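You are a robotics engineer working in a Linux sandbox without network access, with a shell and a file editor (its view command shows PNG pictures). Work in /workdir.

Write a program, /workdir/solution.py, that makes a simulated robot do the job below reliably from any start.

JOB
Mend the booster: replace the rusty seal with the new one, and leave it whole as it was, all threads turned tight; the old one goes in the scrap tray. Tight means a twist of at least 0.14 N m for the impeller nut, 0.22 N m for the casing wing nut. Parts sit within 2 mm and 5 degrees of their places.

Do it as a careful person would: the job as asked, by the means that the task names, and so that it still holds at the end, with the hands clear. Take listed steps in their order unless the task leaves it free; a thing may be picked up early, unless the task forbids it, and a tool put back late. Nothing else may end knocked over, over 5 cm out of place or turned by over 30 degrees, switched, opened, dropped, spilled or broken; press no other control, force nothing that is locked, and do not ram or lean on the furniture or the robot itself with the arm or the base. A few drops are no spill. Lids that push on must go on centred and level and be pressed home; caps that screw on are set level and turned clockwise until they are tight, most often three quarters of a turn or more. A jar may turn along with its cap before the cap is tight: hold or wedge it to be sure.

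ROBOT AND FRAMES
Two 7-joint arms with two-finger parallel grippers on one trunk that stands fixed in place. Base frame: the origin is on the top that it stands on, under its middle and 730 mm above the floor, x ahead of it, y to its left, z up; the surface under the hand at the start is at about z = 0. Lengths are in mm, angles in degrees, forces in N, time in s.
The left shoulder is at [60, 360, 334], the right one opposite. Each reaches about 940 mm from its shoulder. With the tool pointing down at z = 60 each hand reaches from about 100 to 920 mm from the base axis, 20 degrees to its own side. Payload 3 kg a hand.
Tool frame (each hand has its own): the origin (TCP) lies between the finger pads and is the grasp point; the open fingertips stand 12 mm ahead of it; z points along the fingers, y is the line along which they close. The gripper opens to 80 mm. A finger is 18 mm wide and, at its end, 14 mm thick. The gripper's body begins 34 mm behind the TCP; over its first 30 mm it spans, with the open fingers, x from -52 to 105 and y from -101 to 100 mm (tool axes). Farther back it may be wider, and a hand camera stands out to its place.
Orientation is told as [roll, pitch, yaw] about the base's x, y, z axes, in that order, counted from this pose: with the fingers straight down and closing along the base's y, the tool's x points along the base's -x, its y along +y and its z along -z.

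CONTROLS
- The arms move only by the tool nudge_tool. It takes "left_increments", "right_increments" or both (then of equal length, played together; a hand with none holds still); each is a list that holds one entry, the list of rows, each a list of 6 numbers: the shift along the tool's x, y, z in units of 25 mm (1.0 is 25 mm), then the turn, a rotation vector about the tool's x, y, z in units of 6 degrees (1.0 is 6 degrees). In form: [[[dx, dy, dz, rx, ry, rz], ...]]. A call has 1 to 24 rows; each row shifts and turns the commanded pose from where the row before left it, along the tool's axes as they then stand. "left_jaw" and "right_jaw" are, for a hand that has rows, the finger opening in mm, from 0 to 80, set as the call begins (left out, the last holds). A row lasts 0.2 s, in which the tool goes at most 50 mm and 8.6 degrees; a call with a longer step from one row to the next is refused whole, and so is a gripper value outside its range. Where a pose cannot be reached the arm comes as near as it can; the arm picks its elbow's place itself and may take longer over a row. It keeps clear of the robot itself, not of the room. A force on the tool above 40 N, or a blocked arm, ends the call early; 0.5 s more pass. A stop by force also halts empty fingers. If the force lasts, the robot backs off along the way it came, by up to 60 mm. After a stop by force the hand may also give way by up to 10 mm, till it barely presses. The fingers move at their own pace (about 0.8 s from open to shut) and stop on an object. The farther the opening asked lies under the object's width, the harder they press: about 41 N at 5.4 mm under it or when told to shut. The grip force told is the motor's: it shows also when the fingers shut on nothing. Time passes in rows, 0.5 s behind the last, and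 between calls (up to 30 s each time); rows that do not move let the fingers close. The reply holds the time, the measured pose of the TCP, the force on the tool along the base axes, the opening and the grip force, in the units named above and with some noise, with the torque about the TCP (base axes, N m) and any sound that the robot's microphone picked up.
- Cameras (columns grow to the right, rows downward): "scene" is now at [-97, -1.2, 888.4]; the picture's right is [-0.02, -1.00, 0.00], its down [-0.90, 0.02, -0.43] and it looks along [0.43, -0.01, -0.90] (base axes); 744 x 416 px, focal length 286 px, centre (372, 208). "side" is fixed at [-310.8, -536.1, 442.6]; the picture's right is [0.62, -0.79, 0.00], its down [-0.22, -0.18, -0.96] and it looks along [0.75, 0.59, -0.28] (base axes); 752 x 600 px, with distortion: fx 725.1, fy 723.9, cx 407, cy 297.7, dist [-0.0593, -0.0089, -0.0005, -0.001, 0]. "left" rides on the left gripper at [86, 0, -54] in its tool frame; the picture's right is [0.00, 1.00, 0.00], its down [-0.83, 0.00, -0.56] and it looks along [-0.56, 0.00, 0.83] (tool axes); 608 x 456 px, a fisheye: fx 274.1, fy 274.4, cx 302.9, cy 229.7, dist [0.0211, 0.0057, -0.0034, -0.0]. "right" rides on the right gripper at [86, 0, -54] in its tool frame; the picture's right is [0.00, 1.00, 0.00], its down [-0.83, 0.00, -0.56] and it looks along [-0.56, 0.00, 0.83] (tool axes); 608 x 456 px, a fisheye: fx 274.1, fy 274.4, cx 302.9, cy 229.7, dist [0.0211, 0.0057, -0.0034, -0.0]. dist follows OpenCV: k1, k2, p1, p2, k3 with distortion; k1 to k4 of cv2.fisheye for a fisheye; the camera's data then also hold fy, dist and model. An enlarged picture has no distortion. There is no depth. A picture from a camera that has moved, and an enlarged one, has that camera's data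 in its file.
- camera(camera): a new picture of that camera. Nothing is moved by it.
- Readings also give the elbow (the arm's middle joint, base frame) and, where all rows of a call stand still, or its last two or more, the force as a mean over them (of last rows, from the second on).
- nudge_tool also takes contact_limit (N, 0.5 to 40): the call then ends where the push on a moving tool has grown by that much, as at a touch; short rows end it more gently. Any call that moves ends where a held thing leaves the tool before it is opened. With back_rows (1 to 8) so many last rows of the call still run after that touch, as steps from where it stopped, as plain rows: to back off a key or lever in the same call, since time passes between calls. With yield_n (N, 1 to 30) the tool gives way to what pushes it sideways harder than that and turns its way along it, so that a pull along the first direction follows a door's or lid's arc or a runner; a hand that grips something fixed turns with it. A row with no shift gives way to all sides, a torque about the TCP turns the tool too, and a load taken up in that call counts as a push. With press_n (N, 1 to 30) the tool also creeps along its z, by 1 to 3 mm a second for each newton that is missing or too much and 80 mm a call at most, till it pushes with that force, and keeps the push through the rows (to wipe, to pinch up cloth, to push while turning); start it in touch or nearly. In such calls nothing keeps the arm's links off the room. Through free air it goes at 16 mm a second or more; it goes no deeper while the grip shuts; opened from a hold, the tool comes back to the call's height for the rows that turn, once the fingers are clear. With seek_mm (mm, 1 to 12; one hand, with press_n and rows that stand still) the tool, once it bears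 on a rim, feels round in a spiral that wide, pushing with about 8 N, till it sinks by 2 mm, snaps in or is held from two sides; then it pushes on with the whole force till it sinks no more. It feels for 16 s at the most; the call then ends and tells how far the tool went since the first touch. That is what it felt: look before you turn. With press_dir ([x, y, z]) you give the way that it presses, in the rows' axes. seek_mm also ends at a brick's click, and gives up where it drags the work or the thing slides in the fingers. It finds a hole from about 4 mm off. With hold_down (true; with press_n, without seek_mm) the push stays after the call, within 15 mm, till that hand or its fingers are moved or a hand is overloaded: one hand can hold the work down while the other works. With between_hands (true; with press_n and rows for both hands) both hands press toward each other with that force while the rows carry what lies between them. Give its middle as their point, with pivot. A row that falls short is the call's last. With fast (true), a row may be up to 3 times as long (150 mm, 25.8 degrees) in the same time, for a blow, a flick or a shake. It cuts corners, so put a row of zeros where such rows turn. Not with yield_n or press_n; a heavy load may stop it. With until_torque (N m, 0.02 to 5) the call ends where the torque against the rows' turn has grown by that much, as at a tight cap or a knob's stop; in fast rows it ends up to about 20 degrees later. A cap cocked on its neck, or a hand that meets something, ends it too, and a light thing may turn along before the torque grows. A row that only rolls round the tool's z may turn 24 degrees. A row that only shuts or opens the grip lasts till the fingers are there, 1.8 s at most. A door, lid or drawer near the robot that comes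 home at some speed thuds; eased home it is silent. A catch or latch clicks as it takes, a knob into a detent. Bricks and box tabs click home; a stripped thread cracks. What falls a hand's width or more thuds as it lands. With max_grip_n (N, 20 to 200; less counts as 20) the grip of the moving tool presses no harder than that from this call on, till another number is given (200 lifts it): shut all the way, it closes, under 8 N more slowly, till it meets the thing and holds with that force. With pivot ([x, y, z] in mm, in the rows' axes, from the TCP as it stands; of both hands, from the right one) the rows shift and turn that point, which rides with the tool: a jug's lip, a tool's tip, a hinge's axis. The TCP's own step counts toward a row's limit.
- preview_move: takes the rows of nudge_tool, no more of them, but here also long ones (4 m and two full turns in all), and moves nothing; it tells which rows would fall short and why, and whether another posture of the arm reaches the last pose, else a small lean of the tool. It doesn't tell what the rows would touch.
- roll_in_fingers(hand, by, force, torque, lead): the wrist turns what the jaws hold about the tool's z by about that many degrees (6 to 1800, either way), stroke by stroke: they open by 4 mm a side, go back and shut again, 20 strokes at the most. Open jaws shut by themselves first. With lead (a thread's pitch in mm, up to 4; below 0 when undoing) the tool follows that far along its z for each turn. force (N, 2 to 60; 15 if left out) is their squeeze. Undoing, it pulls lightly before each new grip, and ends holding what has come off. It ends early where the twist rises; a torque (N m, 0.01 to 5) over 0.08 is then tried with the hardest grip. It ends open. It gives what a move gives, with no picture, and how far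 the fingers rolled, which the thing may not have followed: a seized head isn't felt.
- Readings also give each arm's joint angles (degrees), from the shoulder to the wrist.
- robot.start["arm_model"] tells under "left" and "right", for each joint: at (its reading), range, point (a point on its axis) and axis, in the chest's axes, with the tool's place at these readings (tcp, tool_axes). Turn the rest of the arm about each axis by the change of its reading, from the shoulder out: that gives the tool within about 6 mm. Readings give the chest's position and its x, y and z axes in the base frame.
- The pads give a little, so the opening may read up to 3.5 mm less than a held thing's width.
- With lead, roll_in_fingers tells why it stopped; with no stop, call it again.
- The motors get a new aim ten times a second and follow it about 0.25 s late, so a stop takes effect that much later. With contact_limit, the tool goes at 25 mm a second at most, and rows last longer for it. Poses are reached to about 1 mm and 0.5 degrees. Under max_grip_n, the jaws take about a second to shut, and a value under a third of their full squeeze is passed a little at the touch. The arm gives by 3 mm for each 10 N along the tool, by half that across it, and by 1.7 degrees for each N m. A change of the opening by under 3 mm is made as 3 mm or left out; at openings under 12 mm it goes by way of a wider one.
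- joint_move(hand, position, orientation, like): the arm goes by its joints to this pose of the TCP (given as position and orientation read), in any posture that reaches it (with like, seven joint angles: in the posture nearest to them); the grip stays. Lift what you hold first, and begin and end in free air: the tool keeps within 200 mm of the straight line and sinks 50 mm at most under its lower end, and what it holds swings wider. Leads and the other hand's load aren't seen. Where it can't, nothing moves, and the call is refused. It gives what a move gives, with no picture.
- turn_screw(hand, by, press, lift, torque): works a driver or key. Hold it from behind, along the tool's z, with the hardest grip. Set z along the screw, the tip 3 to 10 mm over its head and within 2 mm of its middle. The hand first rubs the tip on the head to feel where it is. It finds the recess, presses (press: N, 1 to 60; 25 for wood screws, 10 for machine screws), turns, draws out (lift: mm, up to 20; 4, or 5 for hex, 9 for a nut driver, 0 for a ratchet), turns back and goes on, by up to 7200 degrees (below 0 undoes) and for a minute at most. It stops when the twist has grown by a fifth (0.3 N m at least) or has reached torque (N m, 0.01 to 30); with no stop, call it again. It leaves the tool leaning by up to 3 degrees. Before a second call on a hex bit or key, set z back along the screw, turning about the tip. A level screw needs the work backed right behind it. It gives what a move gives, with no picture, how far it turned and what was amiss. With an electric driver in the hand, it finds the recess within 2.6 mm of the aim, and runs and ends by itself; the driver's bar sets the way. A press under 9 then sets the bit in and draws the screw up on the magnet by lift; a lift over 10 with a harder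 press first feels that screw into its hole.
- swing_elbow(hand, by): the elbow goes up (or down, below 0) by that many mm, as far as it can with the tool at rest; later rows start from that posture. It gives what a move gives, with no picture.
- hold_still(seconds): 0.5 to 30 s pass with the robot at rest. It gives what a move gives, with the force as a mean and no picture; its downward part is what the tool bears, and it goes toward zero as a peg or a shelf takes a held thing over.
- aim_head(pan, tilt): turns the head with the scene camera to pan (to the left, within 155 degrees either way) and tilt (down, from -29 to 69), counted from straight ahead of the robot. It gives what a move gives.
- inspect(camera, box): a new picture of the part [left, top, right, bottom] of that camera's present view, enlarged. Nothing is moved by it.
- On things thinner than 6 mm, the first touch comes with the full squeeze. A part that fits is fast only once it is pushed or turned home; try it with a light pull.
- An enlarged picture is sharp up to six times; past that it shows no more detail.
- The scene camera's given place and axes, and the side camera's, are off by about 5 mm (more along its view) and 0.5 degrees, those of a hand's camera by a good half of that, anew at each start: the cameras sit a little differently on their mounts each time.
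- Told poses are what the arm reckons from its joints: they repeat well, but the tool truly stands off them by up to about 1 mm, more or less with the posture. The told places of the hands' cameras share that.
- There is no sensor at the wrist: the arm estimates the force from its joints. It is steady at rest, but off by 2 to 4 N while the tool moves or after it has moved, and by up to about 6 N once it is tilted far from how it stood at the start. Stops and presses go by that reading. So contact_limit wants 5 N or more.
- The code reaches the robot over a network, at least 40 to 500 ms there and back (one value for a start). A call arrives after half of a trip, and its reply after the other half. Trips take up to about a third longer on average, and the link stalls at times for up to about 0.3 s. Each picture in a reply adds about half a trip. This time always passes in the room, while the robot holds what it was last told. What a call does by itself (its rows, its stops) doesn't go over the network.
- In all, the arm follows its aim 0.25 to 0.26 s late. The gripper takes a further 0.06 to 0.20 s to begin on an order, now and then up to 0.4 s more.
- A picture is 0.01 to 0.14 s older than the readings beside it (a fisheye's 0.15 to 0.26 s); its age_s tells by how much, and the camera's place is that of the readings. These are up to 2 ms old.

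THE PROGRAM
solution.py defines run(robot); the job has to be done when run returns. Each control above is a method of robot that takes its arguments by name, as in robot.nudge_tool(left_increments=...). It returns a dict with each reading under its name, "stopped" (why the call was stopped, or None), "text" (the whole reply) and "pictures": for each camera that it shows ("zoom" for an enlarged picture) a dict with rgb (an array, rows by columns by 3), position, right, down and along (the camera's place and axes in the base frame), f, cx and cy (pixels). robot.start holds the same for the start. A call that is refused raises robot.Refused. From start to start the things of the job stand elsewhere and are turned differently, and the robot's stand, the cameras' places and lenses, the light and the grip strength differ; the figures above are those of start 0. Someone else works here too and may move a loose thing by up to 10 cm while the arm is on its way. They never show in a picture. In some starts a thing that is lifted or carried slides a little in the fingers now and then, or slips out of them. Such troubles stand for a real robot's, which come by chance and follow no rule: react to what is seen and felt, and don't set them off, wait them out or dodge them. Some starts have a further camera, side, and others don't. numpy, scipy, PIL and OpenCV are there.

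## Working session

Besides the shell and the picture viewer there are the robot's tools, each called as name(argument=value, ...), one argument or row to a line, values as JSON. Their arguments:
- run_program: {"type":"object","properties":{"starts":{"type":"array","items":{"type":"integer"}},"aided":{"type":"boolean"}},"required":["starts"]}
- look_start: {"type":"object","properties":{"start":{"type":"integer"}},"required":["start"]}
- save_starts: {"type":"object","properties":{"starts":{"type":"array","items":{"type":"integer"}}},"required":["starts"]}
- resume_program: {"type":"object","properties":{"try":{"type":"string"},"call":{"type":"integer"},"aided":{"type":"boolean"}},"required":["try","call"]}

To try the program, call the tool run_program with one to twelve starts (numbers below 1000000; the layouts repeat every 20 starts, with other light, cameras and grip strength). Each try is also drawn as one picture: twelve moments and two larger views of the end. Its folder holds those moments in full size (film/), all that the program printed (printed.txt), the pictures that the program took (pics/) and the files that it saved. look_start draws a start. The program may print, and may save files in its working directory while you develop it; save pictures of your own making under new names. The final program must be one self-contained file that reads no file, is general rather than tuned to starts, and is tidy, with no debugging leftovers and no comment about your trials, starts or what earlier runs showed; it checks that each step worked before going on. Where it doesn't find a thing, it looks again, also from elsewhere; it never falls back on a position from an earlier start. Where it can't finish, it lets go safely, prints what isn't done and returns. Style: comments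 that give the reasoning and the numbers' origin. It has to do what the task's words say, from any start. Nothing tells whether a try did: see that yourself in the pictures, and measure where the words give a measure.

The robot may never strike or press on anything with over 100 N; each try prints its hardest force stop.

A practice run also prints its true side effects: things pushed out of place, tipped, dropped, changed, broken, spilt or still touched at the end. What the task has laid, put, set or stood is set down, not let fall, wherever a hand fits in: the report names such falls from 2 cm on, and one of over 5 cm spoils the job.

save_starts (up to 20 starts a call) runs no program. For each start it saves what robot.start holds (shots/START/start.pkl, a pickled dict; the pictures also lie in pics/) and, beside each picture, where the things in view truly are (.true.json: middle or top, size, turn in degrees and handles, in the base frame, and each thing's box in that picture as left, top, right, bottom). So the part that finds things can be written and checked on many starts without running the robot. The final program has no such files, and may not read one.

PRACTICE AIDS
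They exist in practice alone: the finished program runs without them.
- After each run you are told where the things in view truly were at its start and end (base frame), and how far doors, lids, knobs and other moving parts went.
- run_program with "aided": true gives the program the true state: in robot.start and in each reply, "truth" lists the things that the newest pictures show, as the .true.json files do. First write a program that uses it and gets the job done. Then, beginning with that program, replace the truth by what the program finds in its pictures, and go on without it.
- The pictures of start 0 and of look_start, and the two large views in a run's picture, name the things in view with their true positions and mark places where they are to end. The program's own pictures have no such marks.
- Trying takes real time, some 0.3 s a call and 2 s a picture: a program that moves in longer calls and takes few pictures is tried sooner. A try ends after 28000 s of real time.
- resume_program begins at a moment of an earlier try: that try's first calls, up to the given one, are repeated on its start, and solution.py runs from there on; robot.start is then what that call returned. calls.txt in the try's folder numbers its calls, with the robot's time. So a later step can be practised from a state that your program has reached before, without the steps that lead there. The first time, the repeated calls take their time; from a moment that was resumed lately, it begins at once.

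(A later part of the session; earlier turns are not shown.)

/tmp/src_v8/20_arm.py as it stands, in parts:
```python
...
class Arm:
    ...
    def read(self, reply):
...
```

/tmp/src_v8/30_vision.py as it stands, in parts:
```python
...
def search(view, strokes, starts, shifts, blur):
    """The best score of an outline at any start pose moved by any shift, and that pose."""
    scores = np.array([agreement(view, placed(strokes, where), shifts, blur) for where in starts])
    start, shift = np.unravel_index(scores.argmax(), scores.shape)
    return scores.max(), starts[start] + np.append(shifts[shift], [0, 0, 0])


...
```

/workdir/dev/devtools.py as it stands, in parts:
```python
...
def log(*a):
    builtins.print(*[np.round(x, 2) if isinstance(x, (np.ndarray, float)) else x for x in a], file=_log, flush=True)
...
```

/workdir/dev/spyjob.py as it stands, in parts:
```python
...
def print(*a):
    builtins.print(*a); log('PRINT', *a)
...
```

run_program(
  starts=[412,413,414,415,416,417,418,419,421,423,424,427],
  aided=true,
)

```text
start 412: the program ran to its end; ended at 1467 s after 823 calls; force stops 0; side effects: none; picture: runs/050_start412/film.png
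truly, at the start (base frame, mm): new seal middle [105.0, 128.0, 8.0], turned -45.0 degrees; blue booster casing middle [243.0, 90.0, 116.0], turned -90.0 degrees; impeller nut middle [255.0, 90.0, 125.0], turned -90.0 degrees; casing wing nut middle [255.0, 148.0, 137.0], turned -90.0 degrees; casing wing nut middle [255.0, 32.0, 137.0], turned -90.0 degrees; scrap tray top [238.0, -51.0, 4.0], turned 12.0 degrees; booster pump leaflet middle [465.0, -4.0, 133.0], turned -84.0 degrees; scrap tray middle [238.0, -51.0, 13.0], turned 12.0 degrees
truly, at the end (base frame, mm): new seal middle [255.0, 90.0, 90.0], turned -85.0 degrees; closed pump impeller middle [255.0, 90.0, 113.0], turned -87.0 degrees; blue booster casing middle [244.0, 90.0, 116.0], turned -90.0 degrees; impeller nut middle [255.0, 90.0, 125.0], turned 97.0 degrees; casing wing nut middle [255.0, 148.0, 137.0], turned 55.0 degrees; casing wing nut middle [255.0, 32.0, 137.0], turned -47.0 degrees; rusty seal middle [238.0, -52.0, 12.0], turned -77.0 degrees; scrap tray top [238.0, -51.0, 4.0], turned 12.0 degrees; booster pump leaflet middle [465.0, -4.0, 133.0], turned -84.0 degrees; scrap tray middle [238.0, -51.0, 13.0], turned 12.0 degrees
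Trying again: the impeller slipped out of the fingers.
The booster is mended.

start 413: the program ran to its end; ended at 1548 s after 788 calls; force stops 0; side effects: none; picture: runs/050_start413/film.png
truly, at the start (base frame, mm): new seal middle [240.0, 118.0, 8.0], turned -117.0 degrees; blue booster casing middle [243.0, -10.0, 116.0], turned -90.0 degrees; impeller nut middle [255.0, -10.0, 125.0], turned -90.0 degrees; casing wing nut middle [255.0, 48.0, 137.0], turned -90.0 degrees; casing wing nut middle [255.0, -68.0, 137.0], turned -90.0 degrees; scrap tray top [279.0, -159.0, 4.0], turned 53.0 degrees; booster pump leaflet middle [528.0, -110.0, 133.0], turned -91.0 degrees; scrap tray middle [279.0, -159.0, 13.0], turned 53.0 degrees
truly, at the end (base frame, mm): new seal middle [255.0, -10.0, 90.0], turned -164.0 degrees; closed pump impeller middle [255.0, -10.0, 113.0], turned -95.0 degrees; blue booster casing middle [244.0, -10.0, 116.0], turned -90.0 degrees; impeller nut middle [255.0, -10.0, 125.0], turned 87.0 degrees; casing wing nut middle [255.0, 48.0, 137.0], turned 50.0 degrees; casing wing nut middle [255.0, -68.0, 137.0], turned -29.0 degrees; rusty seal middle [286.0, -150.0, 12.0], turned -97.0 degrees; scrap tray top [279.0, -159.0, 4.0], turned 53.0 degrees; scrap tray middle [279.0, -159.0, 13.0], turned 53.0 degrees; booster pump leaflet middle [528.0, -110.0, 133.0], turned -91.0 degrees
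The booster is mended.

start 414: the program ran to its end; ended at 1703 s after 841 calls; force stops 0; side effects: none; picture: runs/050_start414/film.png
truly, at the start (base frame, mm): new seal middle [428.0, 175.0, 8.0], turned -164.0 degrees; blue booster casing middle [293.0, 90.0, 116.0], turned -90.0 degrees; impeller nut middle [305.0, 90.0, 125.0], turned -90.0 degrees; casing wing nut middle [305.0, 148.0, 137.0], turned -90.0 degrees; casing wing nut middle [305.0, 32.0, 137.0], turned -90.0 degrees; scrap tray top [324.0, -66.0, 4.0], turned -126.0 degrees; booster pump leaflet middle [596.0, 168.0, 133.0], turned -97.0 degrees; scrap tray middle [324.0, -66.0, 13.0], turned -126.0 degrees
truly, at the end (base frame, mm): new seal middle [305.0, 90.0, 90.0], turned -70.0 degrees; closed pump impeller middle [305.0, 90.0, 113.0], turned -93.0 degrees; blue booster casing middle [294.0, 90.0, 116.0], turned -90.0 degrees; impeller nut middle [305.0, 90.0, 125.0], turned -147.0 degrees; casing wing nut middle [305.0, 148.0, 137.0], turned 52.0 degrees; casing wing nut middle [305.0, 32.0, 137.0], turned -73.0 degrees; rusty seal middle [325.0, -68.0, 12.0], turned -81.0 degrees; scrap tray top [324.0, -66.0, 4.0], turned -126.0 degrees; booster pump leaflet middle [596.0, 168.0, 133.0], turned -97.0 degrees; scrap tray middle [324.0, -66.0, 13.0], turned -126.0 degrees
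The booster is mended.

start 415: the program ran to its end; ended at 1952 s after 2140 calls; force stops 0; side effects: none; picture: runs/050_start415/film.png
truly, at the start (base frame, mm): new seal middle [82.0, 62.0, 8.0], turned 88.0 degrees; blue booster casing middle [293.0, 40.0, 116.0], turned -90.0 degrees; casing wing nut middle [305.0, 98.0, 137.0], turned -90.0 degrees; casing wing nut middle [305.0, -18.0, 137.0], turned -90.0 degrees; scrap tray top [271.0, -99.0, 4.0], turned -144.0 degrees; booster pump leaflet middle [488.0, 70.0, 133.0], turned -92.0 degrees
truly, at the end (base frame, mm): new seal middle [305.0, 40.0, 90.0], turned 23.0 degrees; closed pump impeller middle [305.0, 40.0, 113.0], turned -40.0 degrees; blue booster casing middle [294.0, 40.0, 116.0], turned -91.0 degrees; impeller nut middle [305.0, 40.0, 125.0], turned 90.0 degrees; casing wing nut middle [305.0, 98.0, 137.0], turned 65.0 degrees; casing wing nut middle [305.0, -18.0, 137.0], turned -69.0 degrees; rusty seal middle [272.0, -99.0, 12.0], turned -84.0 degrees; scrap tray top [271.0, -99.0, 4.0], turned -144.0 degrees; booster pump leaflet middle [488.0, 70.0, 133.0], turned -92.0 degrees; scrap tray middle [271.0, -99.0, 13.0], turned -144.0 degrees
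Trying again: the impeller slipped out of the fingers.
Trying again: the casing has slid in the fingers.
Trying again: the right wing nut slipped out of the fingers.
The booster is mended.

start 416: the program ran to its end; ended at 1208 s after 754 calls; force stops 0; side effects: none; picture: runs/050_start416/film.png
truly, at the start (base frame, mm): new seal middle [313.0, 282.0, 8.0], turned 51.0 degrees; blue booster casing middle [293.0, 140.0, 116.0], turned -90.0 degrees; impeller nut middle [305.0, 140.0, 125.0], turned -90.0 degrees; casing wing nut middle [305.0, 198.0, 137.0], turned -90.0 degrees; casing wing nut middle [305.0, 82.0, 137.0], turned -90.0 degrees; scrap tray top [273.0, 2.0, 4.0], turned -11.0 degrees; booster pump leaflet middle [551.0, 156.0, 133.0], turned -75.0 degrees
truly, at the end (base frame, mm): new seal middle [305.0, 140.0, 90.0], turned 19.0 degrees; closed pump impeller middle [305.0, 140.0, 113.0], turned -95.0 degrees; blue booster casing middle [294.0, 140.0, 116.0], turned -91.0 degrees; impeller nut middle [305.0, 140.0, 125.0], turned 94.0 degrees; casing wing nut middle [305.0, 198.0, 137.0], turned 70.0 degrees; casing wing nut middle [305.0, 82.0, 137.0], turned -35.0 degrees; rusty seal middle [272.0, 4.0, 12.0], turned -72.0 degrees; scrap tray top [273.0, 2.0, 4.0], turned -11.0 degrees; booster pump leaflet middle [551.0, 156.0, 133.0], turned -75.0 degrees; scrap tray middle [273.0, 2.0, 13.0], turned -11.0 degrees
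The booster is mended.

start 417: the program ran to its end; ended at 1343 s after 771 calls; force stops 1, the hardest at 56 N; side effects: none; picture: runs/050_start417/film.png
truly, at the start (base frame, mm): new seal middle [423.0, -110.0, 8.0], turned -15.0 degrees; closed pump impeller middle [305.0, -10.0, 113.0], turned -90.0 degrees; blue booster casing middle [293.0, -10.0, 116.0], turned -90.0 degrees; impeller nut middle [305.0, -10.0, 125.0], turned -90.0 degrees; casing wing nut middle [305.0, 48.0, 137.0], turned -90.0 degrees; casing wing nut middle [305.0, -68.0, 137.0], turned -90.0 degrees; scrap tray top [316.0, -159.0, 4.0], turned -130.0 degrees; booster pump leaflet middle [595.0, 47.0, 133.0], turned -82.0 degrees
truly, at the end (base frame, mm): new seal middle [305.0, -10.0, 90.0], turned 70.0 degrees; closed pump impeller middle [305.0, -10.0, 113.0], turned -95.0 degrees; blue booster casing middle [294.0, -10.0, 116.0], turned -91.0 degrees; impeller nut middle [305.0, -10.0, 125.0], turned 82.0 degrees; casing wing nut middle [305.0, 48.0, 137.0], turned 66.0 degrees; casing wing nut middle [305.0, -68.0, 137.0], turned -76.0 degrees; rusty seal middle [317.0, -159.0, 12.0], turned -101.0 degrees; scrap tray top [316.0, -159.0, 4.0], turned -130.0 degrees; booster pump leaflet middle [595.0, 47.0, 133.0], turned -82.0 degrees; scrap tray middle [316.0, -159.0, 13.0], turned -130.0 degrees
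The booster is mended.

start 418: the program ran to its end; ended at 1314 s after 961 calls; force stops 0; side effects: none; picture: runs/050_start418/film.png
truly, at the start (base frame, mm): new seal middle [103.0, 55.0, 8.0], turned 4.0 degrees; blue booster casing middle [243.0, -10.0, 116.0], turned -90.0 degrees; impeller nut middle [255.0, -10.0, 125.0], turned -90.0 degrees; casing wing nut middle [255.0, 48.0, 137.0], turned -90.0 degrees; casing wing nut middle [255.0, -68.0, 137.0], turned -90.0 degrees; scrap tray top [235.0, -210.0, 4.0], turned -90.0 degrees; booster pump leaflet middle [538.0, -27.0, 133.0], turned -82.0 degrees
truly, at the end (base frame, mm): new seal middle [255.0, -10.0, 90.0], turned -34.0 degrees; closed pump impeller middle [255.0, -10.0, 113.0], turned -93.0 degrees; blue booster casing middle [244.0, -10.0, 116.0], turned -90.0 degrees; impeller nut middle [255.0, -10.0, 125.0], turned 92.0 degrees; casing wing nut middle [255.0, 48.0, 137.0], turned 68.0 degrees; casing wing nut middle [255.0, -68.0, 137.0], turned -37.0 degrees; rusty seal middle [236.0, -208.0, 12.0], turned 45.0 degrees; scrap tray top [235.0, -210.0, 4.0], turned -90.0 degrees; booster pump leaflet middle [538.0, -27.0, 133.0], turned -82.0 degrees; scrap tray middle [235.0, -210.0, 13.0], turned -90.0 degrees
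The booster is mended.

start 419: the program ran to its end; ended at 1265 s after 772 calls; force stops 0; side effects: none; picture: runs/050_start419/film.png
truly, at the start (base frame, mm): new seal middle [406.0, 152.0, 8.0], turned -45.0 degrees; blue booster casing middle [293.0, 40.0, 116.0], turned -90.0 degrees; casing wing nut middle [305.0, 98.0, 137.0], turned -90.0 degrees; casing wing nut middle [305.0, -18.0, 137.0], turned -90.0 degrees; scrap tray top [339.0, -108.0, 4.0], turned 69.0 degrees; booster pump leaflet middle [563.0, 102.0, 133.0], turned -96.0 degrees
truly, at the end (base frame, mm): new seal middle [305.0, 40.0, 90.0], turned 34.0 degrees; closed pump impeller middle [305.0, 40.0, 113.0], turned -94.0 degrees; blue booster casing middle [294.0, 40.0, 116.0], turned -91.0 degrees; impeller nut middle [305.0, 40.0, 125.0], turned 85.0 degrees; casing wing nut middle [305.0, 98.0, 137.0], turned 66.0 degrees; casing wing nut middle [305.0, -18.0, 137.0], turned -70.0 degrees; rusty seal middle [340.0, -109.0, 12.0], turned -96.0 degrees; scrap tray top [339.0, -108.0, 4.0], turned 69.0 degrees; booster pump leaflet middle [563.0, 102.0, 133.0], turned -96.0 degrees; scrap tray middle [339.0, -108.0, 13.0], turned 69.0 degrees
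The booster is mended.

start 421: the program ran to its end; ended at 1315 s after 849 calls; force stops 0; side effects: none; picture: runs/050_start421/film.png
truly, at the start (base frame, mm): new seal middle [380.0, -133.0, 8.0], turned 30.0 degrees; blue booster casing middle [293.0, -10.0, 116.0], turned -90.0 degrees; impeller nut middle [305.0, -10.0, 125.0], turned -90.0 degrees; casing wing nut middle [305.0, 48.0, 137.0], turned -90.0 degrees; casing wing nut middle [305.0, -68.0, 137.0], turned -90.0 degrees; scrap tray top [285.0, -210.0, 4.0], turned -90.0 degrees; booster pump leaflet middle [581.0, 29.0, 133.0], turned -96.0 degrees
truly, at the end (base frame, mm): new seal middle [305.0, -10.0, 90.0], turned -15.0 degrees; closed pump impeller middle [305.0, -10.0, 113.0], turned -94.0 degrees; blue booster casing middle [294.0, -10.0, 116.0], turned -90.0 degrees; impeller nut middle [305.0, -10.0, 125.0], turned 83.0 degrees; casing wing nut middle [305.0, 48.0, 137.0], turned 64.0 degrees; casing wing nut middle [305.0, -68.0, 137.0], turned -59.0 degrees; rusty seal middle [288.0, -211.0, 12.0], turned 0.0 degrees; scrap tray top [285.0, -210.0, 4.0], turned -90.0 degrees; booster pump leaflet middle [581.0, 29.0, 133.0], turned -96.0 degrees; scrap tray middle [285.0, -210.0, 13.0], turned -90.0 degrees
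Trying again: the impeller nut has slid in the fingers.
Trying again: the casing has slid in the fingers.
The booster is mended.

start 423: the program ran to its end; ended at 1327 s after 776 calls; force stops 0; side effects: none; picture: runs/050_start423/film.png
truly, at the start (base frame, mm): new seal middle [279.0, 171.0, 8.0], turned 50.0 degrees; closed pump impeller middle [255.0, -10.0, 113.0], turned -90.0 degrees; blue booster casing middle [243.0, -10.0, 116.0], turned -90.0 degrees; impeller nut middle [255.0, -10.0, 125.0], turned -90.0 degrees; casing wing nut middle [255.0, 48.0, 137.0], turned -90.0 degrees; casing wing nut middle [255.0, -68.0, 137.0], turned -90.0 degrees; scrap tray top [235.0, -210.0, 4.0], turned -90.0 degrees; booster pump leaflet middle [495.0, 82.0, 133.0], turned -110.0 degrees
truly, at the end (base frame, mm): new seal middle [255.0, -10.0, 90.0], turned 24.0 degrees; closed pump impeller middle [255.0, -10.0, 113.0], turned -95.0 degrees; blue booster casing middle [244.0, -10.0, 116.0], turned -90.0 degrees; impeller nut middle [255.0, -10.0, 125.0], turned 88.0 degrees; casing wing nut middle [255.0, 48.0, 137.0], turned 67.0 degrees; casing wing nut middle [255.0, -68.0, 137.0], turned -54.0 degrees; rusty seal middle [247.0, -208.0, 12.0], turned 15.0 degrees; scrap tray top [235.0, -210.0, 4.0], turned -90.0 degrees; booster pump leaflet middle [495.0, 82.0, 133.0], turned -110.0 degrees; scrap tray middle [235.0, -210.0, 13.0], turned -90.0 degrees
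The booster is mended.

start 424: the program ran to its end; ended at 669 s after 394 calls; force stops 0; side effects: none; picture: runs/050_start424/film.png
truly, at the start (base frame, mm): new seal middle [143.0, 265.0, 8.0], turned 28.0 degrees; blue booster casing middle [294.0, 40.0, 116.0], turned -90.0 degrees; casing wing nut middle [305.0, 98.0, 137.0], turned -90.0 degrees; casing wing nut middle [305.0, -18.0, 137.0], turned -90.0 degrees; scrap tray top [285.0, -160.0, 4.0], turned -90.0 degrees; booster pump leaflet middle [545.0, 5.0, 133.0], turned -95.0 degrees; scrap tray middle [285.0, -160.0, 13.0], turned -90.0 degrees
truly, at the end (base frame, mm): new seal middle [143.0, 265.0, 8.0], turned 28.0 degrees; white seal spacer middle [392.0, -8.0, 5.0], turned 169.0 degrees; closed pump impeller middle [195.0, -59.0, 6.0], turned -100.0 degrees; blue booster casing middle [383.0, -310.0, 34.0], turned -30.0 degrees; impeller nut middle [556.0, -329.0, 7.0], turned -99.0 degrees; casing wing nut middle [390.0, -420.0, 10.0], turned -125.0 degrees; casing wing nut middle [165.0, 15.0, 10.0], turned -130.0 degrees; rusty seal middle [305.0, 40.0, 90.0], turned -90.0 degrees; scrap tray top [285.0, -160.0, 4.0], turned -90.0 degrees; booster pump leaflet middle [545.0, 5.0, 133.0], turned -95.0 degrees; scrap tray middle [285.0, -160.0, 13.0], turned -90.0 degrees
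Trying again: the spacer slipped out of the fingers.
Stopped: the hand has no room to take the spacer. Not done: take off the spacer, scrap the rusty seal, put on the new seal, put on the spacer, put on the impeller, put on the impeller nut, put on the casing, put on the right wing nut, put on the left wing nut, tighten the right wing nut, tighten the left wing nut.

start 427: the program ran to its end; ended at 1636 s after 960 calls; force stops 0; side effects: none; picture: runs/050_start427/film.png
truly, at the start (base frame, mm): new seal middle [116.0, 212.0, 8.0], turned -98.0 degrees; blue booster casing middle [193.0, 90.0, 116.0], turned -90.0 degrees; impeller nut middle [205.0, 90.0, 125.0], turned -90.0 degrees; casing wing nut middle [205.0, 148.0, 137.0], turned -90.0 degrees; casing wing nut middle [205.0, 32.0, 137.0], turned -90.0 degrees; scrap tray top [208.0, -55.0, 4.0], turned -126.0 degrees; booster pump leaflet middle [483.0, -28.0, 133.0], turned -93.0 degrees
truly, at the end (base frame, mm): new seal middle [205.0, 90.0, 90.0], turned -104.0 degrees; closed pump impeller middle [205.0, 90.0, 113.0], turned -94.0 degrees; blue booster casing middle [194.0, 90.0, 116.0], turned -90.0 degrees; impeller nut middle [205.0, 90.0, 125.0], turned 100.0 degrees; casing wing nut middle [205.0, 148.0, 137.0], turned 129.0 degrees; casing wing nut middle [205.0, 32.0, 137.0], turned -101.0 degrees; rusty seal middle [208.0, -55.0, 12.0], turned -68.0 degrees; scrap tray top [208.0, -55.0, 4.0], turned -126.0 degrees; scrap tray middle [208.0, -55.0, 13.0], turned -126.0 degrees; booster pump leaflet middle [483.0, -28.0, 133.0], turned -93.0 degrees
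The booster is mended.
```

```bash
cd /workdir; cat dev/rescuesim.py; ls runs/050_start424 | head -30; grep -n "STEP\|PRINT\|FALLEN\|HOLD" runs/050_start424/log.txt | tail -12; grep -n -i "force above\|40 N\|stopped" runs/050_start417/log.txt | head
```

```text
import sys,pickle; sys.path.insert(0,'/workdir/dev')
import plansim
from plansim import *
def load(f):
    s=pickle.load(open(f,'rb'));b=Bench(np.array([60,-360.]))
    b.pump,b.tray,b.leaflet,b.walls=s['pump'],s['tray'],s['leaflet'],s['walls']
    for p,(w,h),l in zip(PARTS,s['parts'],s['lost']): p.where,p.home,p.fallen=w,h,l
    NEW_SEAL.pickup=s['pickup'];plansim.JOB=job=FJob(b);job.arm.aim=s['aim'].copy();return job
if __name__=='__main__':
    for f in sys.argv[1:]:
        job=load(f);part=[p for p in PARTS if p.fallen and (p.home is None)][0];t=time.time()
        try: r=job.choose_rescue(part); r=(r[0],round(r[1]),round(r[2]),r[3],'flaw %.0f'%job.pinch(part,*r[0][3:])[2])
        except Trouble as e: r=[e]
        print(f[14:17],f[-8:-4],part.name[:10],'tilt %.0f'%np.hypot(*part.where[4:]),*r,'%.0fs'%(time.time()-t))
calls.txt
film
film.png
log.txt
pics
pics.json
printed.txt
solution.py
state_hold_393.pkl
state_remove_casing.pkl
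state_remove_impeller.pkl
state_remove_impeller_nut.pkl
state_remove_left_wing_nut.pkl
state_remove_right_wing_nut.pkl
state_remove_spacer.pkl
state_share_bench_new_seal.pkl
26:STEP share_bench new seal 25
55:STEP remove left wing nut 51
115:STEP remove right wing nut 108
176:STEP remove casing 166
208:STEP remove impeller nut 195
268:STEP remove impeller 252
297:STEP remove spacer 278
318:PRINT Trying again: the spacer slipped out of the fingers.
334:FALLEN middle [ 362.42 -154.66   -5.09] tilt 51.66
353:FALLEN middle [ 353.7  -157.21    4.95] tilt 3.5
433:PRINT Stopped: the hand has no room to take the spacer. Not done: take off the spacer, scrap the rusty seal, put on the new seal, put on the spacer, put on the impeller, put on the impeller nut, put on the casing, put on the right wing nut, put on the left wing nut, tighten the right wing nut, tighten the left wing nut.
29:  #28 t40 nudge r 10  [423.7, -110.1, 215.5] [0.1, 0.0, 150.1] F [2.2, -0.4, -0.3] Mz 0.08 op 80.0 g 0.0 q [36, -8, -2, 147, 0, 41, -115] el [93, -339, 658]  
80:  #74 t140 nudge r 3  [305.0, 47.9, 146.6] [0.0, 0.2, -165.7] F [5.8, 3.0, -7.8] Mz 0.04 op 14.3 g 38.4 q [40, 7, 18, 142, -4, 31, -132] el [131, -266, 639]  
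183:  #171 t340 nudge r 2  [304.2, -10.4, 211.8] [-0.3, 0.1, 0.3] F [1.7, 0.4, -3.0] Mz 0.07 op 37.8 g 38.0 q [10, -14, 47, 149, 15, 42, 44] el [31, -304, 654]  
231:  #216 t440 nudge r 13 jaw=0.0 [304.9, -10.0, 138.6] [0.0, -0.3, -169.9] F [-0.3, 0.0, -1.2] Mz -0.06 op 18.3 g 38.0 q [24, 1, 31, 151, -1, 28, -134] el [115, -289, 648]  
376:  #349 t640 nudge r 14  [304.5, -10.4, 164.8] [-0.1, -0.1, 90.3] F [1.1, 0.5, -0.1] Mz -0.05 op 26.7 g 38.1 q [29, -4, 27, 151, 3, 32, -37] el [90, -301, 654]  
585:  #534 t940 nudge r 10  [304.6, -9.4, 212.4] [-0.1, 0.3, 0.2] F [0.6, 1.5, -3.0] Mz -0.13 op 37.8 g 37.5 q [16, -12, 40, 149, 12, 41, 46] el [41, -311, 656]  
```

```bash
cd /workdir && cat dev/devtools.py | head -70; cat dev/sl.sh
```

```text
# ---- development only
import builtins, json, pickle
_log = open('log.txt', 'w')
def log(*a):
    builtins.print(*[np.round(x, 2) if isinstance(x, (np.ndarray, float)) else x for x in a], file=_log, flush=True)
np.set_printoptions(suppress=True, linewidth=200)
def extra(rep):
    return ' | '.join(l for l in rep['text'].split('\n') if not l.startswith(('time_s','left_','right_','chest ','head pan','left joints','right joints','stops so far','stopped in','hardest press')))
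class Spy:
    def __init__(s, robot):
        s.r = robot; s.start = robot.start; s.Refused = robot.Refused; s.n = 0; s.truth = {}; s.note(robot.start); s.pics = []
    def note(s, rep):
        seen = {}
        for t in rep.get('truth', []) or []: seen.setdefault(t['name'], []).append(t)
        s.truth.update(seen); s.seen = seen
    def __getattr__(s, name):
        def call(**kw):
            s.n += 1
            rep = getattr(s.r, name)(**kw)
            if rep.get('pictures'):
                s.note(rep)
                log('  #%d %s %s' % (s.n, name, kw.get('camera')))
                s.pics.append({'n': s.n, 'tag': getattr(Spy, 'tag', ''), 'truth': rep.get('truth'), 'cam': kw.get('camera'), 'box': kw.get('box'),
                               'read': {k: v for k, v in rep.items() if k.startswith(('left_', 'right_'))},
                               'pic': [{k: (np.asarray(v).tolist() if k != 'model' else v) for k, v in p.items() if k != 'rgb'} for p in rep['pictures'].values()][0]})
                json.dump(s.pics, open('pics.json', 'w'))
            elif name == 'preview_move':
                log('  #%d preview' % s.n, rep['text'][:300].replace('\n', ' | '))
            else:
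                h = 'left' if 'left_increments' in kw or kw.get('hand') == 'left' else 'right'
                o = {k: v for k, v in kw.items() if 'incr' not in k}
                log('  #%d t%.0f' % (s.n, rep['time_s']), name[:5], h[0], len(kw.get(h + '_increments', [[]])[0]), ' '.join('%s=%s' % (k.replace(h + '_', ''), v) for k, v in o.items()), rep[h + '_position'], rep[h + '_orientation'], 'F', rep[h + '_ft_force'], 'Mz', rep[h + '_moment'][2], 'op', rep[h + '_opening'], 'g', rep[h + '_gripper_force'], 'q', [round(q) for q in rep[h + '_joint angles']], 'el', [round(q) for q in rep[h + '_elbow']], (rep["stopped"] or "")[14:].replace("the force on the tool changed by as much as was asked","TOUCH").replace("the commanded pose","cmd").replace(" (right hand)","")[:150], extra(rep)[:250])
            return rep
        return call
#!/bin/bash
# short log: drop joints, orientation, previews
sed -E 's/ q \[[^]]*\] el \[[^]]*\]//; s/nudge r //; s/contact_limit/cl/; s/; cmd now lies on the row.s line, as far along as the tool got//' "$1" | grep -v -e 'inspect' -e 'every row is in reach' | cut -c1-${2:-170}
```

```bash
cd /workdir && python3 - <<'E'
import re
L=open('runs/050_start417/log.txt').read().split('\n')
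for i,l in enumerate(L):
    m=re.search(r'el \[[^]]*\] (.+)',l)
    if m and m.group(1).strip() and 'TOUCH' not in l and 'elbow' not in l: print(i,l[:330])
E
sed -n 297,325p runs/050_start424/log.txt > /tmp/x.txt; bash dev/sl.sh /tmp/x.txt
```

```text
23   #24 t37 swing r 0 hand=right by=200 [313.5, -156.8, 214.9] [0.0, 0.1, 90.1] F [0.4, 0.1, 0.0] Mz -0.09 op 80.0 g 0.1 q [31, -30, 10, 167, 7, 43, -56] el [-20, -392, 649]  right hand out of reach, approached as far as the arm can: row 1
45   #42 t52 swing r 0 hand=right by=200 [179.9, -60.3, 215.3] [-0.2, -0.1, 30.2] F [0.2, 0.9, -0.8] Mz -0.01 op 80.0 g 0.0 q [63, -30, 6, 167, 4, 43, 35] el [14, -433, 649]  right hand out of reach, approached as far as the arm can: row 1
89   #84 t165 swing r 0 hand=right by=200 [179.9, -59.8, 165.0] [-0.2, -0.2, 50.3] F [0.1, 0.8, -0.2] Mz -0.17 op 14.6 g 37.9 q [48, -22, 25, 169, 17, 32, 6] el [1, -372, 655]  right hand out of reach, approached as far as the arm can: row 1
91   #86 t168 swing r 0 hand=right by=200 [180.1, -59.4, 123.6] [-0.3, -0.2, 50.3] F [1.3, 1.3, 0.0] Mz -0.07 op 14.6 g 38.1 q [45, -12, 28, 170, 14, 21, 8] el [37, -328, 658]  right hand out of reach, approached as far as the arm can: row 1
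94   #89 t172 swing r 0 hand=right by=200 [180.4, -59.7, 40.3] [-0.3, -0.2, 50.3] F [0.0, 0.5, -0.5] Mz -0.14 op 14.6 g 38.2 q [50, 12, 9, 165, -37, 4, 45] el [144, -241, 626]  right hand out of reach, approached as far as the arm can: row 1
102   #96 t180 swing r 0 hand=right by=200 [180.3, -59.4, 44.0] [-0.3, -0.2, 50.3] F [0.0, 0.5, -3.5] Mz -0.18 op 38.8 g 0.0 q [50, 11, 10, 166, -33, 4, 42] el [139, -245, 629]  right hand out of reach, approached as far as the arm can: row 1
104   #98 t184 swing r 0 hand=right by=200 [180.4, -60.7, 215.2] [0.2, 0.1, 49.8] F [0.0, 2.2, -1.3] Mz -0.09 op 38.8 g 0.1 q [50, -31, 21, 167, 16, 44, 7] el [-25, -418, 644]  right hand out of reach, approached as far as the arm can: row 1
107   #101 t189 swing r 0 hand=right by=200 [494.1, -361.4, 214.1] [0.3, 0.0, 119.7] F [0.4, 0.4, -1.0] Mz -0.13 op 38.8 g 0.1 q [33, -10, -34, 148, -9, 42, -113] el [94, -393, 657]  right hand out of reach, approached as far as the arm can: row 1
170   #160 t324 swing r 0 hand=right by=200 [305.7, -8.8, 215.3] [-0.3, 0.1, 0.3] F [2.2, 0.8, -1.2] Mz 0.07 op 53.6 g 0.2 q [9, -14, 47, 148, 15, 42, 44] el [30, -304, 654]  right hand out of reach, approached as far as the arm can: row 1
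172   #162 t326 swing r 0 hand=right by=200 [305.0, -9.5, 182.0] [-0.3, 0.1, 0.3] F [2.9, 2.1, -1.4] Mz -0.06 op 53.6 g 0.0 q [7, -8, 49, 150, 10, 36, 47] el [61, -297, 654]  right hand out of reach, approached as far as the arm can: row 1
181   #170 t338 swing r 0 hand=right by=200 [304.5, -9.8, 199.7] [-0.3, 0.1, 0.3] F [1.6, 1.4, -3.0] Mz -0.01 op 37.8 g 38.1 q [9, -12, 48, 150, 13, 39, 45] el [42, -301, 655]  right hand out of reach, approached as far as the arm can: row 1
183   #172 t342 swing r 0 hand=right by=200 [304.6, -10.1, 212.2] [-0.3, 0.1, 0.3] F [1.1, 0.7, -2.9] Mz -0.13 op 37.8 g 38.4 q [54, -10, 1, 149, 0, 41, 55] el [75, -336, 659]  right hand out of reach, approached as far as the arm can: row 1
186   #175 t346 swing r 0 hand=right by=200 [419.7, -269.6, 211.8] [-0.1, 0.4, 59.8] F [0.4, 1.8, -2.8] Mz -0.08 op 37.8 g 37.7 q [24, -20, -11, 159, -6, 40, -41] el [39, -386, 659]  right hand out of reach, approached as far as the arm can: row 1
200   #188 t364 swing r 0 hand=right by=200 [405.9, -375.4, 214.6] [0.1, -0.4, 120.0] F [0.7, 0.8, -1.3] Mz -0.23 op 53.9 g 0.1 q [13, -26, -17, 163, -10, 42, -115] el [2, -398, 653]  right hand out of reach, approached as far as the arm can: row 1
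257   #242 t494 swing r 0 hand=right by=200 [405.0, -374.9, 215.1] [0.2, 0.1, 70.0] F [0.8, 0.0, -1.4] Mz -0.04 op 30.4 g 0.1 q [-15, -26, 14, 163, 9, 42, -79] el [4, -323, 654]  right hand out of reach, approached as far as the arm can: row 1
264   #248 t502 swing r 0 hand=right by=200 [304.2, -10.4, 216.0] [-0.2, -0.3, 90.2] F [1.4, -0.2, -2.7] Mz -0.18 op 73.8 g 0.0 q [33, -11, 22, 150, 6, 41, -40] el [54, -326, 659]  right hand out of reach, approached as far as the arm can: row 1
293   #274 t540 swing r 0 hand=right by=200 [304.7, -11.4, 216.2] [-0.1, -0.3, 90.2] F [-0.7, 0.7, 0.0] Mz -0.15 op 34.4 g 0.1 q [30, -12, 26, 150, 8, 41, -41] el [50, -324, 659]  right hand out of reach, approached as far as the arm can: row 1
330   #308 t589 swing r 0 hand=right by=200 [316.6, -159.3, 168.9] [0.3, -0.1, 90.1] F [0.1, 1.4, -1.3] Mz 0.04 op 27.0 g 37.9 q [27, -21, 13, 169, 9, 32, -59] el [17, -361, 658]  right hand out of reach, approached as far as the arm can: row 1
335   #313 t592 swing r 0 hand=right by=200 [316.3, -159.4, 169.5] [0.3, 0.0, 79.1] F [0.7, 1.0, -0.8] Mz -0.04 op 27.0 g 38.1 q [25, -21, 15, 169, 11, 33, -49] el [13, -358, 657]  right hand out of reach, approached as far as the arm can: row 1
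345   #323 t608 swing r 0 hand=right by=200 [316.1, -159.0, 215.0] [-0.2, -0.1, 79.1] F [1.6, 0.6, -1.2] Mz -0.04 op 35.0 g 0.1 q [22, -30, 18, 167, 14, 43, -51] el [-36, -371, 646]  right hand out of reach, approached as far as the arm can: row 1
348   #326 t610 swing r 0 hand=right by=200 [315.9, -158.5, 214.9] [-0.2, -0.1, 89.9] F [1.9, 0.9, -1.6] Mz -0.14 op 35.0 g 0.1 q [24, -30, 16, 167, 12, 43, -60] el [-31, -377, 647]  right hand out of reach, approached as far as the arm can: row 1
364   #339 t626 swing r 0 hand=right by=200 [423.2, -110.4, 64.9] [-0.2, 0.0, 5.1] F [-0.3, 0.7, 0.6] Mz 0.08 op 41.9 g 0.1 q [19, 16, 13, 148, -13, 17, 39] el [210, -289, 615]  right hand out of reach, approached as far as the arm can: row 1
372   #346 t635 swing r 0 hand=right by=200 [422.4, -110.5, 15.2] [-0.2, 0.0, 5.1] F [0.2, 0.5, -0.2] Mz 0.05 op 26.7 g 38.5 q [24, 25, 7, 145, -18, 11, 43] el [246, -267, 586]  right hand out of reach, approached as far as the arm can: row 1
388   #360 t664 nudge r 23 contact_limit=30.0 [304.6, -9.9, 110.4] [0.0, 0.1, 90.3] F [0.3, 0.7, 0.5] Mz 0.09 op 15.8 g 0.0 q [28, 7, 25, 151, -7, 23, -30] el [141, -276, 639]  21: the force on the tool passed its limit at 56 N (the readings are from after the stop); cmd is now the measured one 
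391   #363 t668 swing r 0 hand=right by=200 [304.4, -9.7, 214.5] [0.0, 0.1, 90.2] F [0.1, 1.9, -1.4] Mz -0.09 op 15.8 g 0.1 q [29, -11, 26, 149, 7, 41, -41] el [53, -322, 658]  right hand out of reach, approached as far as the arm can: row 1
394   #366 t670 swing r 0 hand=right by=200 [304.4, -9.7, 214.5] [0.0, 0.1, 90.2] F [0.0, 1.9, -1.5] Mz -0.08 op 41.9 g 0.1 q [29, -11, 26, 149, 7, 41, -41] el [53, -322, 658]  right hand out of reach, approached as far as the arm can: row 1
401   #371 t675 swing r 0 hand=right by=200 [304.2, -10.0, 214.9] [0.0, 0.1, 90.2] F [-0.8, 0.7, -2.6] Mz -0.23 op 41.9 g 0.1 q [29, -11, 26, 149, 8, 41, -41] el [52, -322, 658]  right hand out of reach, approached as far as the arm can: row 1
432   #398 t714 swing r 0 hand=right by=200 [304.5, -9.6, 214.9] [0.0, 0.0, 90.1] F [0.5, 1.1, -1.0] Mz -0.05 op 34.1 g 0.1 q [30, -11, 26, 149, 7, 41, -40] el [53, -323, 658]  right hand out of reach, approached as far as the arm can: row 1
435   #401 t717 swing r 0 hand=right by=200 [304.5, -9.6, 214.9] [0.0, 0.0, 90.1] F [0.5, 1.2, -1.0] Mz -0.05 op 34.1 g 0.0 q [30, -11, 26, 149, 7, 41, -40] el [53, -323, 658]  right hand out of reach, approached as far as the arm can: row 1
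442   #406 t721 swing r 0 hand=right by=200 [304.6, -10.3, 215.2] [0.0, 0.0, 90.1] F [-0.6, 0.8, -0.7] Mz -0.04 op 34.1 g 0.0 q [30, -11, 26, 149, 7, 41, -40] el [52, -323, 658]  right hand out of reach, approached as far as the arm can: row 1
484   #442 t770 swing r 0 hand=right by=200 [406.1, -374.5, 215.5] [0.1, 0.0, 120.1] F [-0.8, 0.5, -0.8] Mz -0.12 op 74.4 g 0.1 q [14, -26, -18, 163, -12, 42, -114] el [1, -401, 653]  right hand out of reach, approached as far as the arm can: row 1
585   #535 t941 swing r 0 hand=right by=200 [304.8, -9.6, 212.4] [-0.2, 0.3, 0.2] F [0.5, 1.5, -3.1] Mz -0.12 op 37.8 g 38.3 q [16, -12, 40, 149, 12, 41, 46] el [41, -311, 656]  right hand out of reach, approached as far as the arm can: row 1
587   #537 t943 swing r 0 hand=right by=200 [304.7, -9.3, 205.5] [-0.2, 0.3, 0.2] F [-0.3, 1.4, -2.8] Mz 0.02 op 37.8 g 38.1 q [16, -11, 40, 149, 11, 40, 47] el [47, -309, 656]  right hand out of reach, approached as far as the arm can: row 1
599   #547 t961 swing r 0 hand=right by=200 [304.8, -9.7, 181.4] [-0.1, 0.0, -0.2] F [-0.4, 0.9, -0.4] Mz -0.05 op 53.9 g 0.1 q [15, -7, 41, 150, 8, 35, 50] el [68, -302, 655]  right hand out of reach, approached as far as the arm can: row 1
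604   #550 t963 swing r 0 hand=right by=200 [304.8, -9.7, 181.4] [-0.1, 0.0, -0.2] F [-0.4, 0.8, -0.4] Mz -0.04 op 53.9 g 0.0 q [15, -7, 41, 150, 8, 35, 50] el [68, -302, 655]  right hand out of reach, approached as far as the arm can: row 1
606   #552 t965 swing r 0 hand=right by=200 [304.8, -9.6, 214.8] [-0.1, 0.0, -0.2] F [-0.1, 2.2, -2.1] Mz -0.22 op 53.9 g 0.1 q [17, -13, 39, 149, 12, 42, 46] el [39, -312, 656]  right hand out of reach, approached as far as the arm can: row 1
710   #650 t1142 swing r 0 hand=right by=200 [180.6, -59.0, 214.7] [-0.2, 0.1, 29.8] F [0.3, 2.2, -0.7] Mz 0.04 op 38.8 g 0.0 q [53, -30, 18, 167, 13, 44, 29] el [-16, -418, 646]  right hand out of reach, approached as far as the arm can: row 1
716   #655 t1145 swing r 0 hand=right by=200 [181.4, -59.3, 215.3] [-0.3, 0.1, 32.9] F [0.8, 3.5, -1.8] Mz -0.03 op 38.8 g 0.1 q [53, -30, 17, 167, 12, 44, 26] el [-14, -419, 646]  right hand out of reach, approached as far as the arm can: row 1
718   #657 t1148 swing r 0 hand=right by=200 [181.4, -59.4, 165.5] [-0.3, 0.1, 33.0] F [-0.6, 1.1, 0.2] Mz 0.02 op 38.8 g 0.1 q [52, -21, 19, 169, 12, 32, 26] el [14, -376, 657]  right hand out of reach, approached as far as the arm can: row 1
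729   #667 t1161 swing r 0 hand=right by=200 [181.7, -58.4, 164.6] [-0.3, 0.2, 33.9] F [0.8, 0.3, -0.8] Mz -0.05 op 14.9 g 38.5 q [48, -21, 24, 168, 16, 32, 23] el [5, -370, 656]  right hand out of reach, approached as far as the arm can: row 1
789   #725 t1288 nudge r 2 until_torque=0.7 jaw=0.0 [304.8, 47.7, 141.4] [-0.2, 0.1, 33.4] F [2.1, 1.6, -1.6] Mz 0.55 op 15.2 g 38.4 q [88, 8, -29, 142, 8, 31, 20] el [103, -244, 636]  2: the torque grew by the amount asked; cmd is now the measured one 
790   #726 t1289 nudge r 2 until_torque=0.7 jaw=0.0 [304.8, 47.7, 141.4] [-0.2, 0.1, 33.2] F [0.5, 0.0, 0.2] Mz 0.81 op 15.2 g 37.9 q [88, 8, -28, 142, 7, 31, 21] el [103, -244, 636]  2: the torque grew by the amount asked; cmd is now the measured one 
800   #734 t1299 swing r 0 hand=right by=200 [304.4, -68.2, 214.9] [0.2, 0.0, 90.1] F [-1.1, 2.1, -0.8] Mz -0.01 op 39.1 g 0.0 q [53, -18, -4, 158, -2, 41, -39] el [52, -379, 660]  right hand out of reach, approached as far as the arm can: row 1
812   #745 t1312 nudge r 2 until_torque=0.7 jaw=0.0 [304.6, -68.2, 141.5] [-0.1, 0.1, 72.8] F [-1.3, -0.3, 1.7] Mz 0.47 op 15.2 g 38.3 q [52, -6, -2, 160, -1, 26, -22] el [93, -323, 657]  2: the torque grew by the amount asked; cmd is now the measured one 
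813   #746 t1313 nudge r 2 until_torque=0.7 jaw=0.0 [304.6, -68.2, 141.5] [-0.2, 0.1, 72.2] F [1.8, -0.4, -1.5] Mz 0.53 op 15.2 g 38.1 q [51, -6, -1, 160, -1, 26, -21] el [92, -323, 657]  2: the torque grew by the amount asked; cmd is now the measured one 
814   #747 t1314 nudge r 2 until_torque=0.7 jaw=0.0 [304.5, -67.9, 141.5] [-0.3, 0.1, 70.1] F [2.2, -0.5, -1.5] Mz 0.87 op 15.8 g 38.1 q [51, -6, -1, 160, -1, 26, -19] el [92, -322, 657]  2: the torque grew by the amount asked; cmd is now the measured one 
835   #765 t1335 nudge r 2 until_torque=0.7 jaw=0.0 [304.8, 48.0, 141.8] [-0.2, -0.1, 33.1] F [0.1, -0.5, 0.3] Mz 0.62 op 15.2 g 38.2 q [57, 7, 2, 142, -1, 31, 27] el [123, -257, 637]  2: the torque grew by the amount asked; cmd is now the measured one 
836   #766 t1336 nudge r 2 until_torque=0.7 jaw=0.0 [304.8, 48.0, 141.7] [-0.2, 0.0, 32.8] F [0.6, 1.8, -1.4] Mz 0.69 op 15.5 g 38.0 q [57, 7, 2, 142, -1, 31, 27] el [124, -257, 637]  2: the torque grew by the amount asked; cmd is now the measured one 
STEP remove spacer 278
  #281 t542 6  [193.7, -60.7, 215.1] [-0.2, -0.3, 79.9] F [1.2, -0.8, 0.1] Mz -0.15 op 74.2 g 0.0  
  #282 t543 swing r 0 hand=right by=200 [193.8, -60.7, 215.1] [-0.2, -0.3, 79.9] F [1.2, -0.7, 0.1] Mz -0.16 op 74.2 g 0.0  right hand out of reach, approached as far as 
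  #284 t546 8  [375.0, -149.9, 214.6] [0.0, 0.3, 120.0] F [0.5, 1.1, -0.7] Mz 0.09 op 74.2 g 0.1  
BARE [ 375. -150.   14.  -20.    0.] True
  #287 t549 9 jaw=34.0 [305.0, 40.2, 214.6] [-0.2, -0.1, 89.6] F [1.3, 0.2, -1.1] Mz -0.03 op 34.2 g 0.0  
  #288 t550 4  [305.3, 40.3, 160.2] [-0.2, 0.0, 89.6] F [0.4, 0.2, -0.3] Mz 0.14 op 34.2 g 0.0  
FIT pump spacer [305.41  38.73  99.32  -0.06   0.     0.  ] share 0.78 guess [ 0.2 -1.   1.3  0.   0.   0. ] true [305.  40.  98.   0.   0.   0.]
  #290 t552 5  [304.9, 39.9, 122.8] [-0.2, -0.1, 89.6] F [0.8, -0.1, -1.4] Mz 0.09 op 34.2 g 0.1  
  #291 t554 4 cl=8 [305.1, 39.6, 111.8] [-0.2, -0.1, 89.6] F [-0.4, 1.2, 0.7] Mz 0.21 op 34.2 g 0.1  
  #292 t555 1 jaw=0.0 [305.1, 39.7, 111.9] [-0.2, -0.1, 89.6] F [-0.5, 1.3, 0.9] Mz 0.2 op 21.0 g 43.8  
  #293 t558 10  [305.3, 39.6, 151.9] [-0.2, -0.1, 89.6] F [1.8, 0.4, 0.8] Mz -0.1 op 21.0 g 44.0  
  #294 t559 2  [305.3, 39.7, 163.6] [-0.2, -0.1, 89.6] F [0.3, -0.2, 0.1] Mz -0.03 op 21.0 g 44.1  
  #296 t563 16  [374.1, -149.9, 163.7] [0.1, -0.1, -20.2] F [0.6, 1.3, 0.6] Mz 0.14 op 0.0 g 31.7  16: the held thing left the tool; cmd is now the measured one heard: th
PRINT Trying again: the spacer slipped out of the fingers.
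  #298 t564 3  [373.5, -150.1, 214.8] [0.1, -0.1, -20.1] F [-0.2, -0.1, -0.6] Mz -0.14 op 0.0 g 31.3  
  #300 t568 16 jaw=34.0 [304.6, 40.0, 214.9] [0.0, -0.2, 90.1] F [0.7, 0.9, -0.8] Mz 0.01 op 33.9 g 0.0  
FIT pump spacer [305.31  40.93  95.53  -0.06   0.     0.  ] share 0.24 guess [ 0.1  1.2 -2.5  0.   0.   0. ] true None
```

```bash
cd /workdir && sed -n 377,398p runs/050_start417/log.txt > /tmp/x.txt; bash dev/sl.sh /tmp/x.txt 200; for s in runs/050_start*; do echo $s; grep -h "contact_limit=\(28\|30\|34\|38\)" $s/log.txt > /tmp/x.txt;  bash dev/sl.sh /tmp/x.txt 150 | cut -d' ' -f3,5-9,13-16,22-; done
```

```text
  #350 t642 2  [304.2, -10.5, 158.5] [-0.2, -0.1, 90.3] F [-0.2, 1.3, 1.1] Mz -0.04 op 26.7 g 37.8  
FIT held new seal [304.2  -10.02 143.3   85.2    0.     0.  ] share 0.00 guess [0. 0. 0. 0. 0. 0.] true [304. -10. 143. 160.   0.   0.]
SLIDE False
  #352 t643 2  [303.7, -10.4, 152.8] [-0.1, -0.1, 90.3] F [-0.1, 1.4, 0.1] Mz 0.13 op 26.7 g 38.4  
  #353 t644 2  [305.0, -10.3, 152.9] [-0.2, -0.1, 90.3] F [-0.1, 1.7, -0.3] Mz 0.01 op 26.7 g 38.2  
  #354 t645 2  [304.9, -10.3, 152.9] [-0.2, -0.1, 90.3] F [0.0, 1.7, -0.3] Mz 0.02 op 26.7 g 38.0  
  #355 t650 24 cl=7 [304.9, -10.5, 131.0] [-0.1, -0.1, 90.3] F [0.3, 0.9, -0.1] Mz -0.07 op 26.7 g 38.2  18: TOUCH 
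  #356 t654 20 cl=28.0 [304.9, -10.2, 109.4] [-0.3, -0.2, 90.3] F [-0.3, -2.4, 15.6] Mz -0.02 op 26.7 g 38.1  
  #357 t656 1 jaw=42.0 [304.8, -10.2, 109.3] [-0.3, -0.2, 90.3] F [0.8, 0.3, -0.1] Mz -0.03 op 41.9 g 0.0  
  #358 t658 2  [304.2, -11.2, 133.5] [0.0, 0.0, 90.2] F [0.5, 0.2, 0.0] Mz -0.21 op 41.9 g 0.1  
  #359 t659 3 jaw=16.0 [304.3, -10.2, 133.5] [0.0, 0.1, 90.2] F [0.3, 0.4, 0.3] Mz -0.11 op 15.8 g 0.1  
  #360 t664 23 cl=30.0 [304.6, -9.9, 110.4] [0.0, 0.1, 90.3] F [0.3, 0.7, 0.5] Mz 0.09 op 15.8 g 0.0  21: the force on the tool passed its limit at 56 N (the readings are from after the stop); cmd is 
  #361 t665 3  [304.5, -9.7, 133.6] [0.0, 0.0, 90.2] F [1.3, 0.8, -0.4] Mz -0.01 op 15.8 g 0.0  
  #362 t666 4  [304.3, -9.7, 214.7] [0.0, 0.0, 90.2] F [0.1, 1.8, -1.5] Mz -0.08 op 15.8 g 0.0  
  #363 t668 swing r 0 hand=right by=200 [304.4, -9.7, 214.5] [0.0, 0.1, 90.2] F [0.1, 1.9, -1.4] Mz -0.09 op 15.8 g 0.1  right hand out of reach, approached as far as the arm can: row 1
  #365 t669 2 jaw=42.0 [304.4, -9.7, 214.5] [0.0, 0.1, 90.2] F [0.0, 1.9, -1.5] Mz -0.07 op 41.9 g 0.1  
  #366 t670 swing r 0 hand=right by=200 [304.4, -9.7, 214.5] [0.0, 0.1, 90.2] F [0.0, 1.9, -1.5] Mz -0.08 op 41.9 g 0.1  right hand out of reach, approached as far as the arm can: row 1
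  #367 t672 4  [304.0, -10.3, 160.2] [0.0, 0.1, 90.2] F [0.2, 1.0, -0.3] Mz 0.06 op 41.9 g 0.2  
FIT pump new seal [304.52 -10.    82.58   0.16   0.     0.  ] share 0.81 guess [0.1 0.  0.6 0.  0.  0. ] true [305. -10.  82. 161.   0.   0.]
runs/050_start412
#391 18 cl=28.0 [254.8, 90.4, 106.3] F [-1.0, -4.9, 10.0] 36.0  
#395 23 cl=30.0 [255.1, 90.6, 110.3] F [-1.4, -8.5, 22.7] 0.2  
#429 11 cl=28.0 [254.9, 89.9, 112.1] F [-0.2, -7.1, 22.6] 35.8  
#468 7 cl=28.0 [254.8, 89.5, 123.3] F [0.8, 2.3, 2.8] 34.0  7: TOUCH 
#472 23 cl=30.0 [254.4, 91.0, 131.2] F [-2.5, -7.3, 27.0] 0.1  
runs/050_start413
#360 19 cl=28.0 [255.1, -8.3, 110.5] F [-0.9, -7.4, 19.1] 38.9  
#364 23 cl=30.0 [254.6, -9.3, 110.7] F [-4.1, -9.0, 26.1] 0.0  
runs/050_start414
#358 19 cl=28.0 [305.3, 90.9, 109.2] F [-4.7, -2.5, 14.2] 31.1  
#362 23 cl=30.0 [304.9, 90.3, 110.5] F [-8.3, -7.2, 24.4] 0.1  
#399 10 cl=28.0 [305.3, 90.5, 111.9] F [-4.8, -6.2, 23.5] 30.5  
runs/050_start415
#1605 20 cl=28.0 [304.8, 40.9, 111.1] F [-2.5, -3.9, 18.8] 31.4  
#1609 24 cl=30.0 [305.5, 39.5, 110.0] F [-1.7, -11.7, 23.8] 0.1  
runs/050_start416
#340 19 cl=28.0 [305.4, 140.6, 110.9] F [-2.4, -3.2, 15.5] 36.3  
#344 24 cl=30.0 [305.6, 139.9, 110.4] F [-2.3, -5.8, 22.1] 0.0  
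runs/050_start417
#356 20 cl=28.0 [304.9, -10.2, 109.4] F [-0.3, -2.4, 15.6] 38.1  
#360 23 cl=30.0 [304.6, -9.9, 110.4] F [0.3, 0.7, 0.5] 0.0  21: the force on the tool passed its limit at 56
#430 13 cl=28.0 [304.9, -9.5, 121.0] F [-6.8, -6.6, 22.4] 38.1  
runs/050_start418
#545 20 cl=28.0 [255.2, -9.4, 109.0] F [-3.8, -5.5, 19.2] 31.9  
#549 23 cl=30.0 [255.2, -9.5, 110.3] F [-3.0, -9.6, 27.1] 0.6  
#586 11 cl=28.0 [255.3, -9.0, 111.2] F [-4.9, -7.0, 23.7] 31.5  
runs/050_start419
#356 19 cl=28.0 [305.0, 40.3, 106.3] F [1.6, -2.0, 8.2] 41.4  
#360 23 cl=30.0 [305.2, 41.1, 110.7] F [-2.1, -6.1, 24.8] 0.5  
runs/050_start421
#363 17 cl=28.0 [304.8, -10.3, 105.9] F [-1.6, -2.1, 7.0] 39.7  
#367 23 cl=30.0 [304.9, -10.1, 109.8] F [-4.5, -7.1, 23.5] 0.1  
runs/050_start423
#356 18 cl=28.0 [255.3, -10.2, 105.9] F [-1.3, -2.3, 7.4] 36.7  
#360 24 cl=30.0 [255.2, -10.0, 110.1] F [-1.7, -7.2, 18.8] 0.6  
runs/050_start424
runs/050_start427
#544 14 cl=28.0 [204.7, 89.2, 106.8] F [-1.9, -0.4, 8.1] 35.8  
#548 24 cl=30.0 [204.3, 89.7, 109.6] F [-3.0, -6.4, 19.7] 0.3  
```

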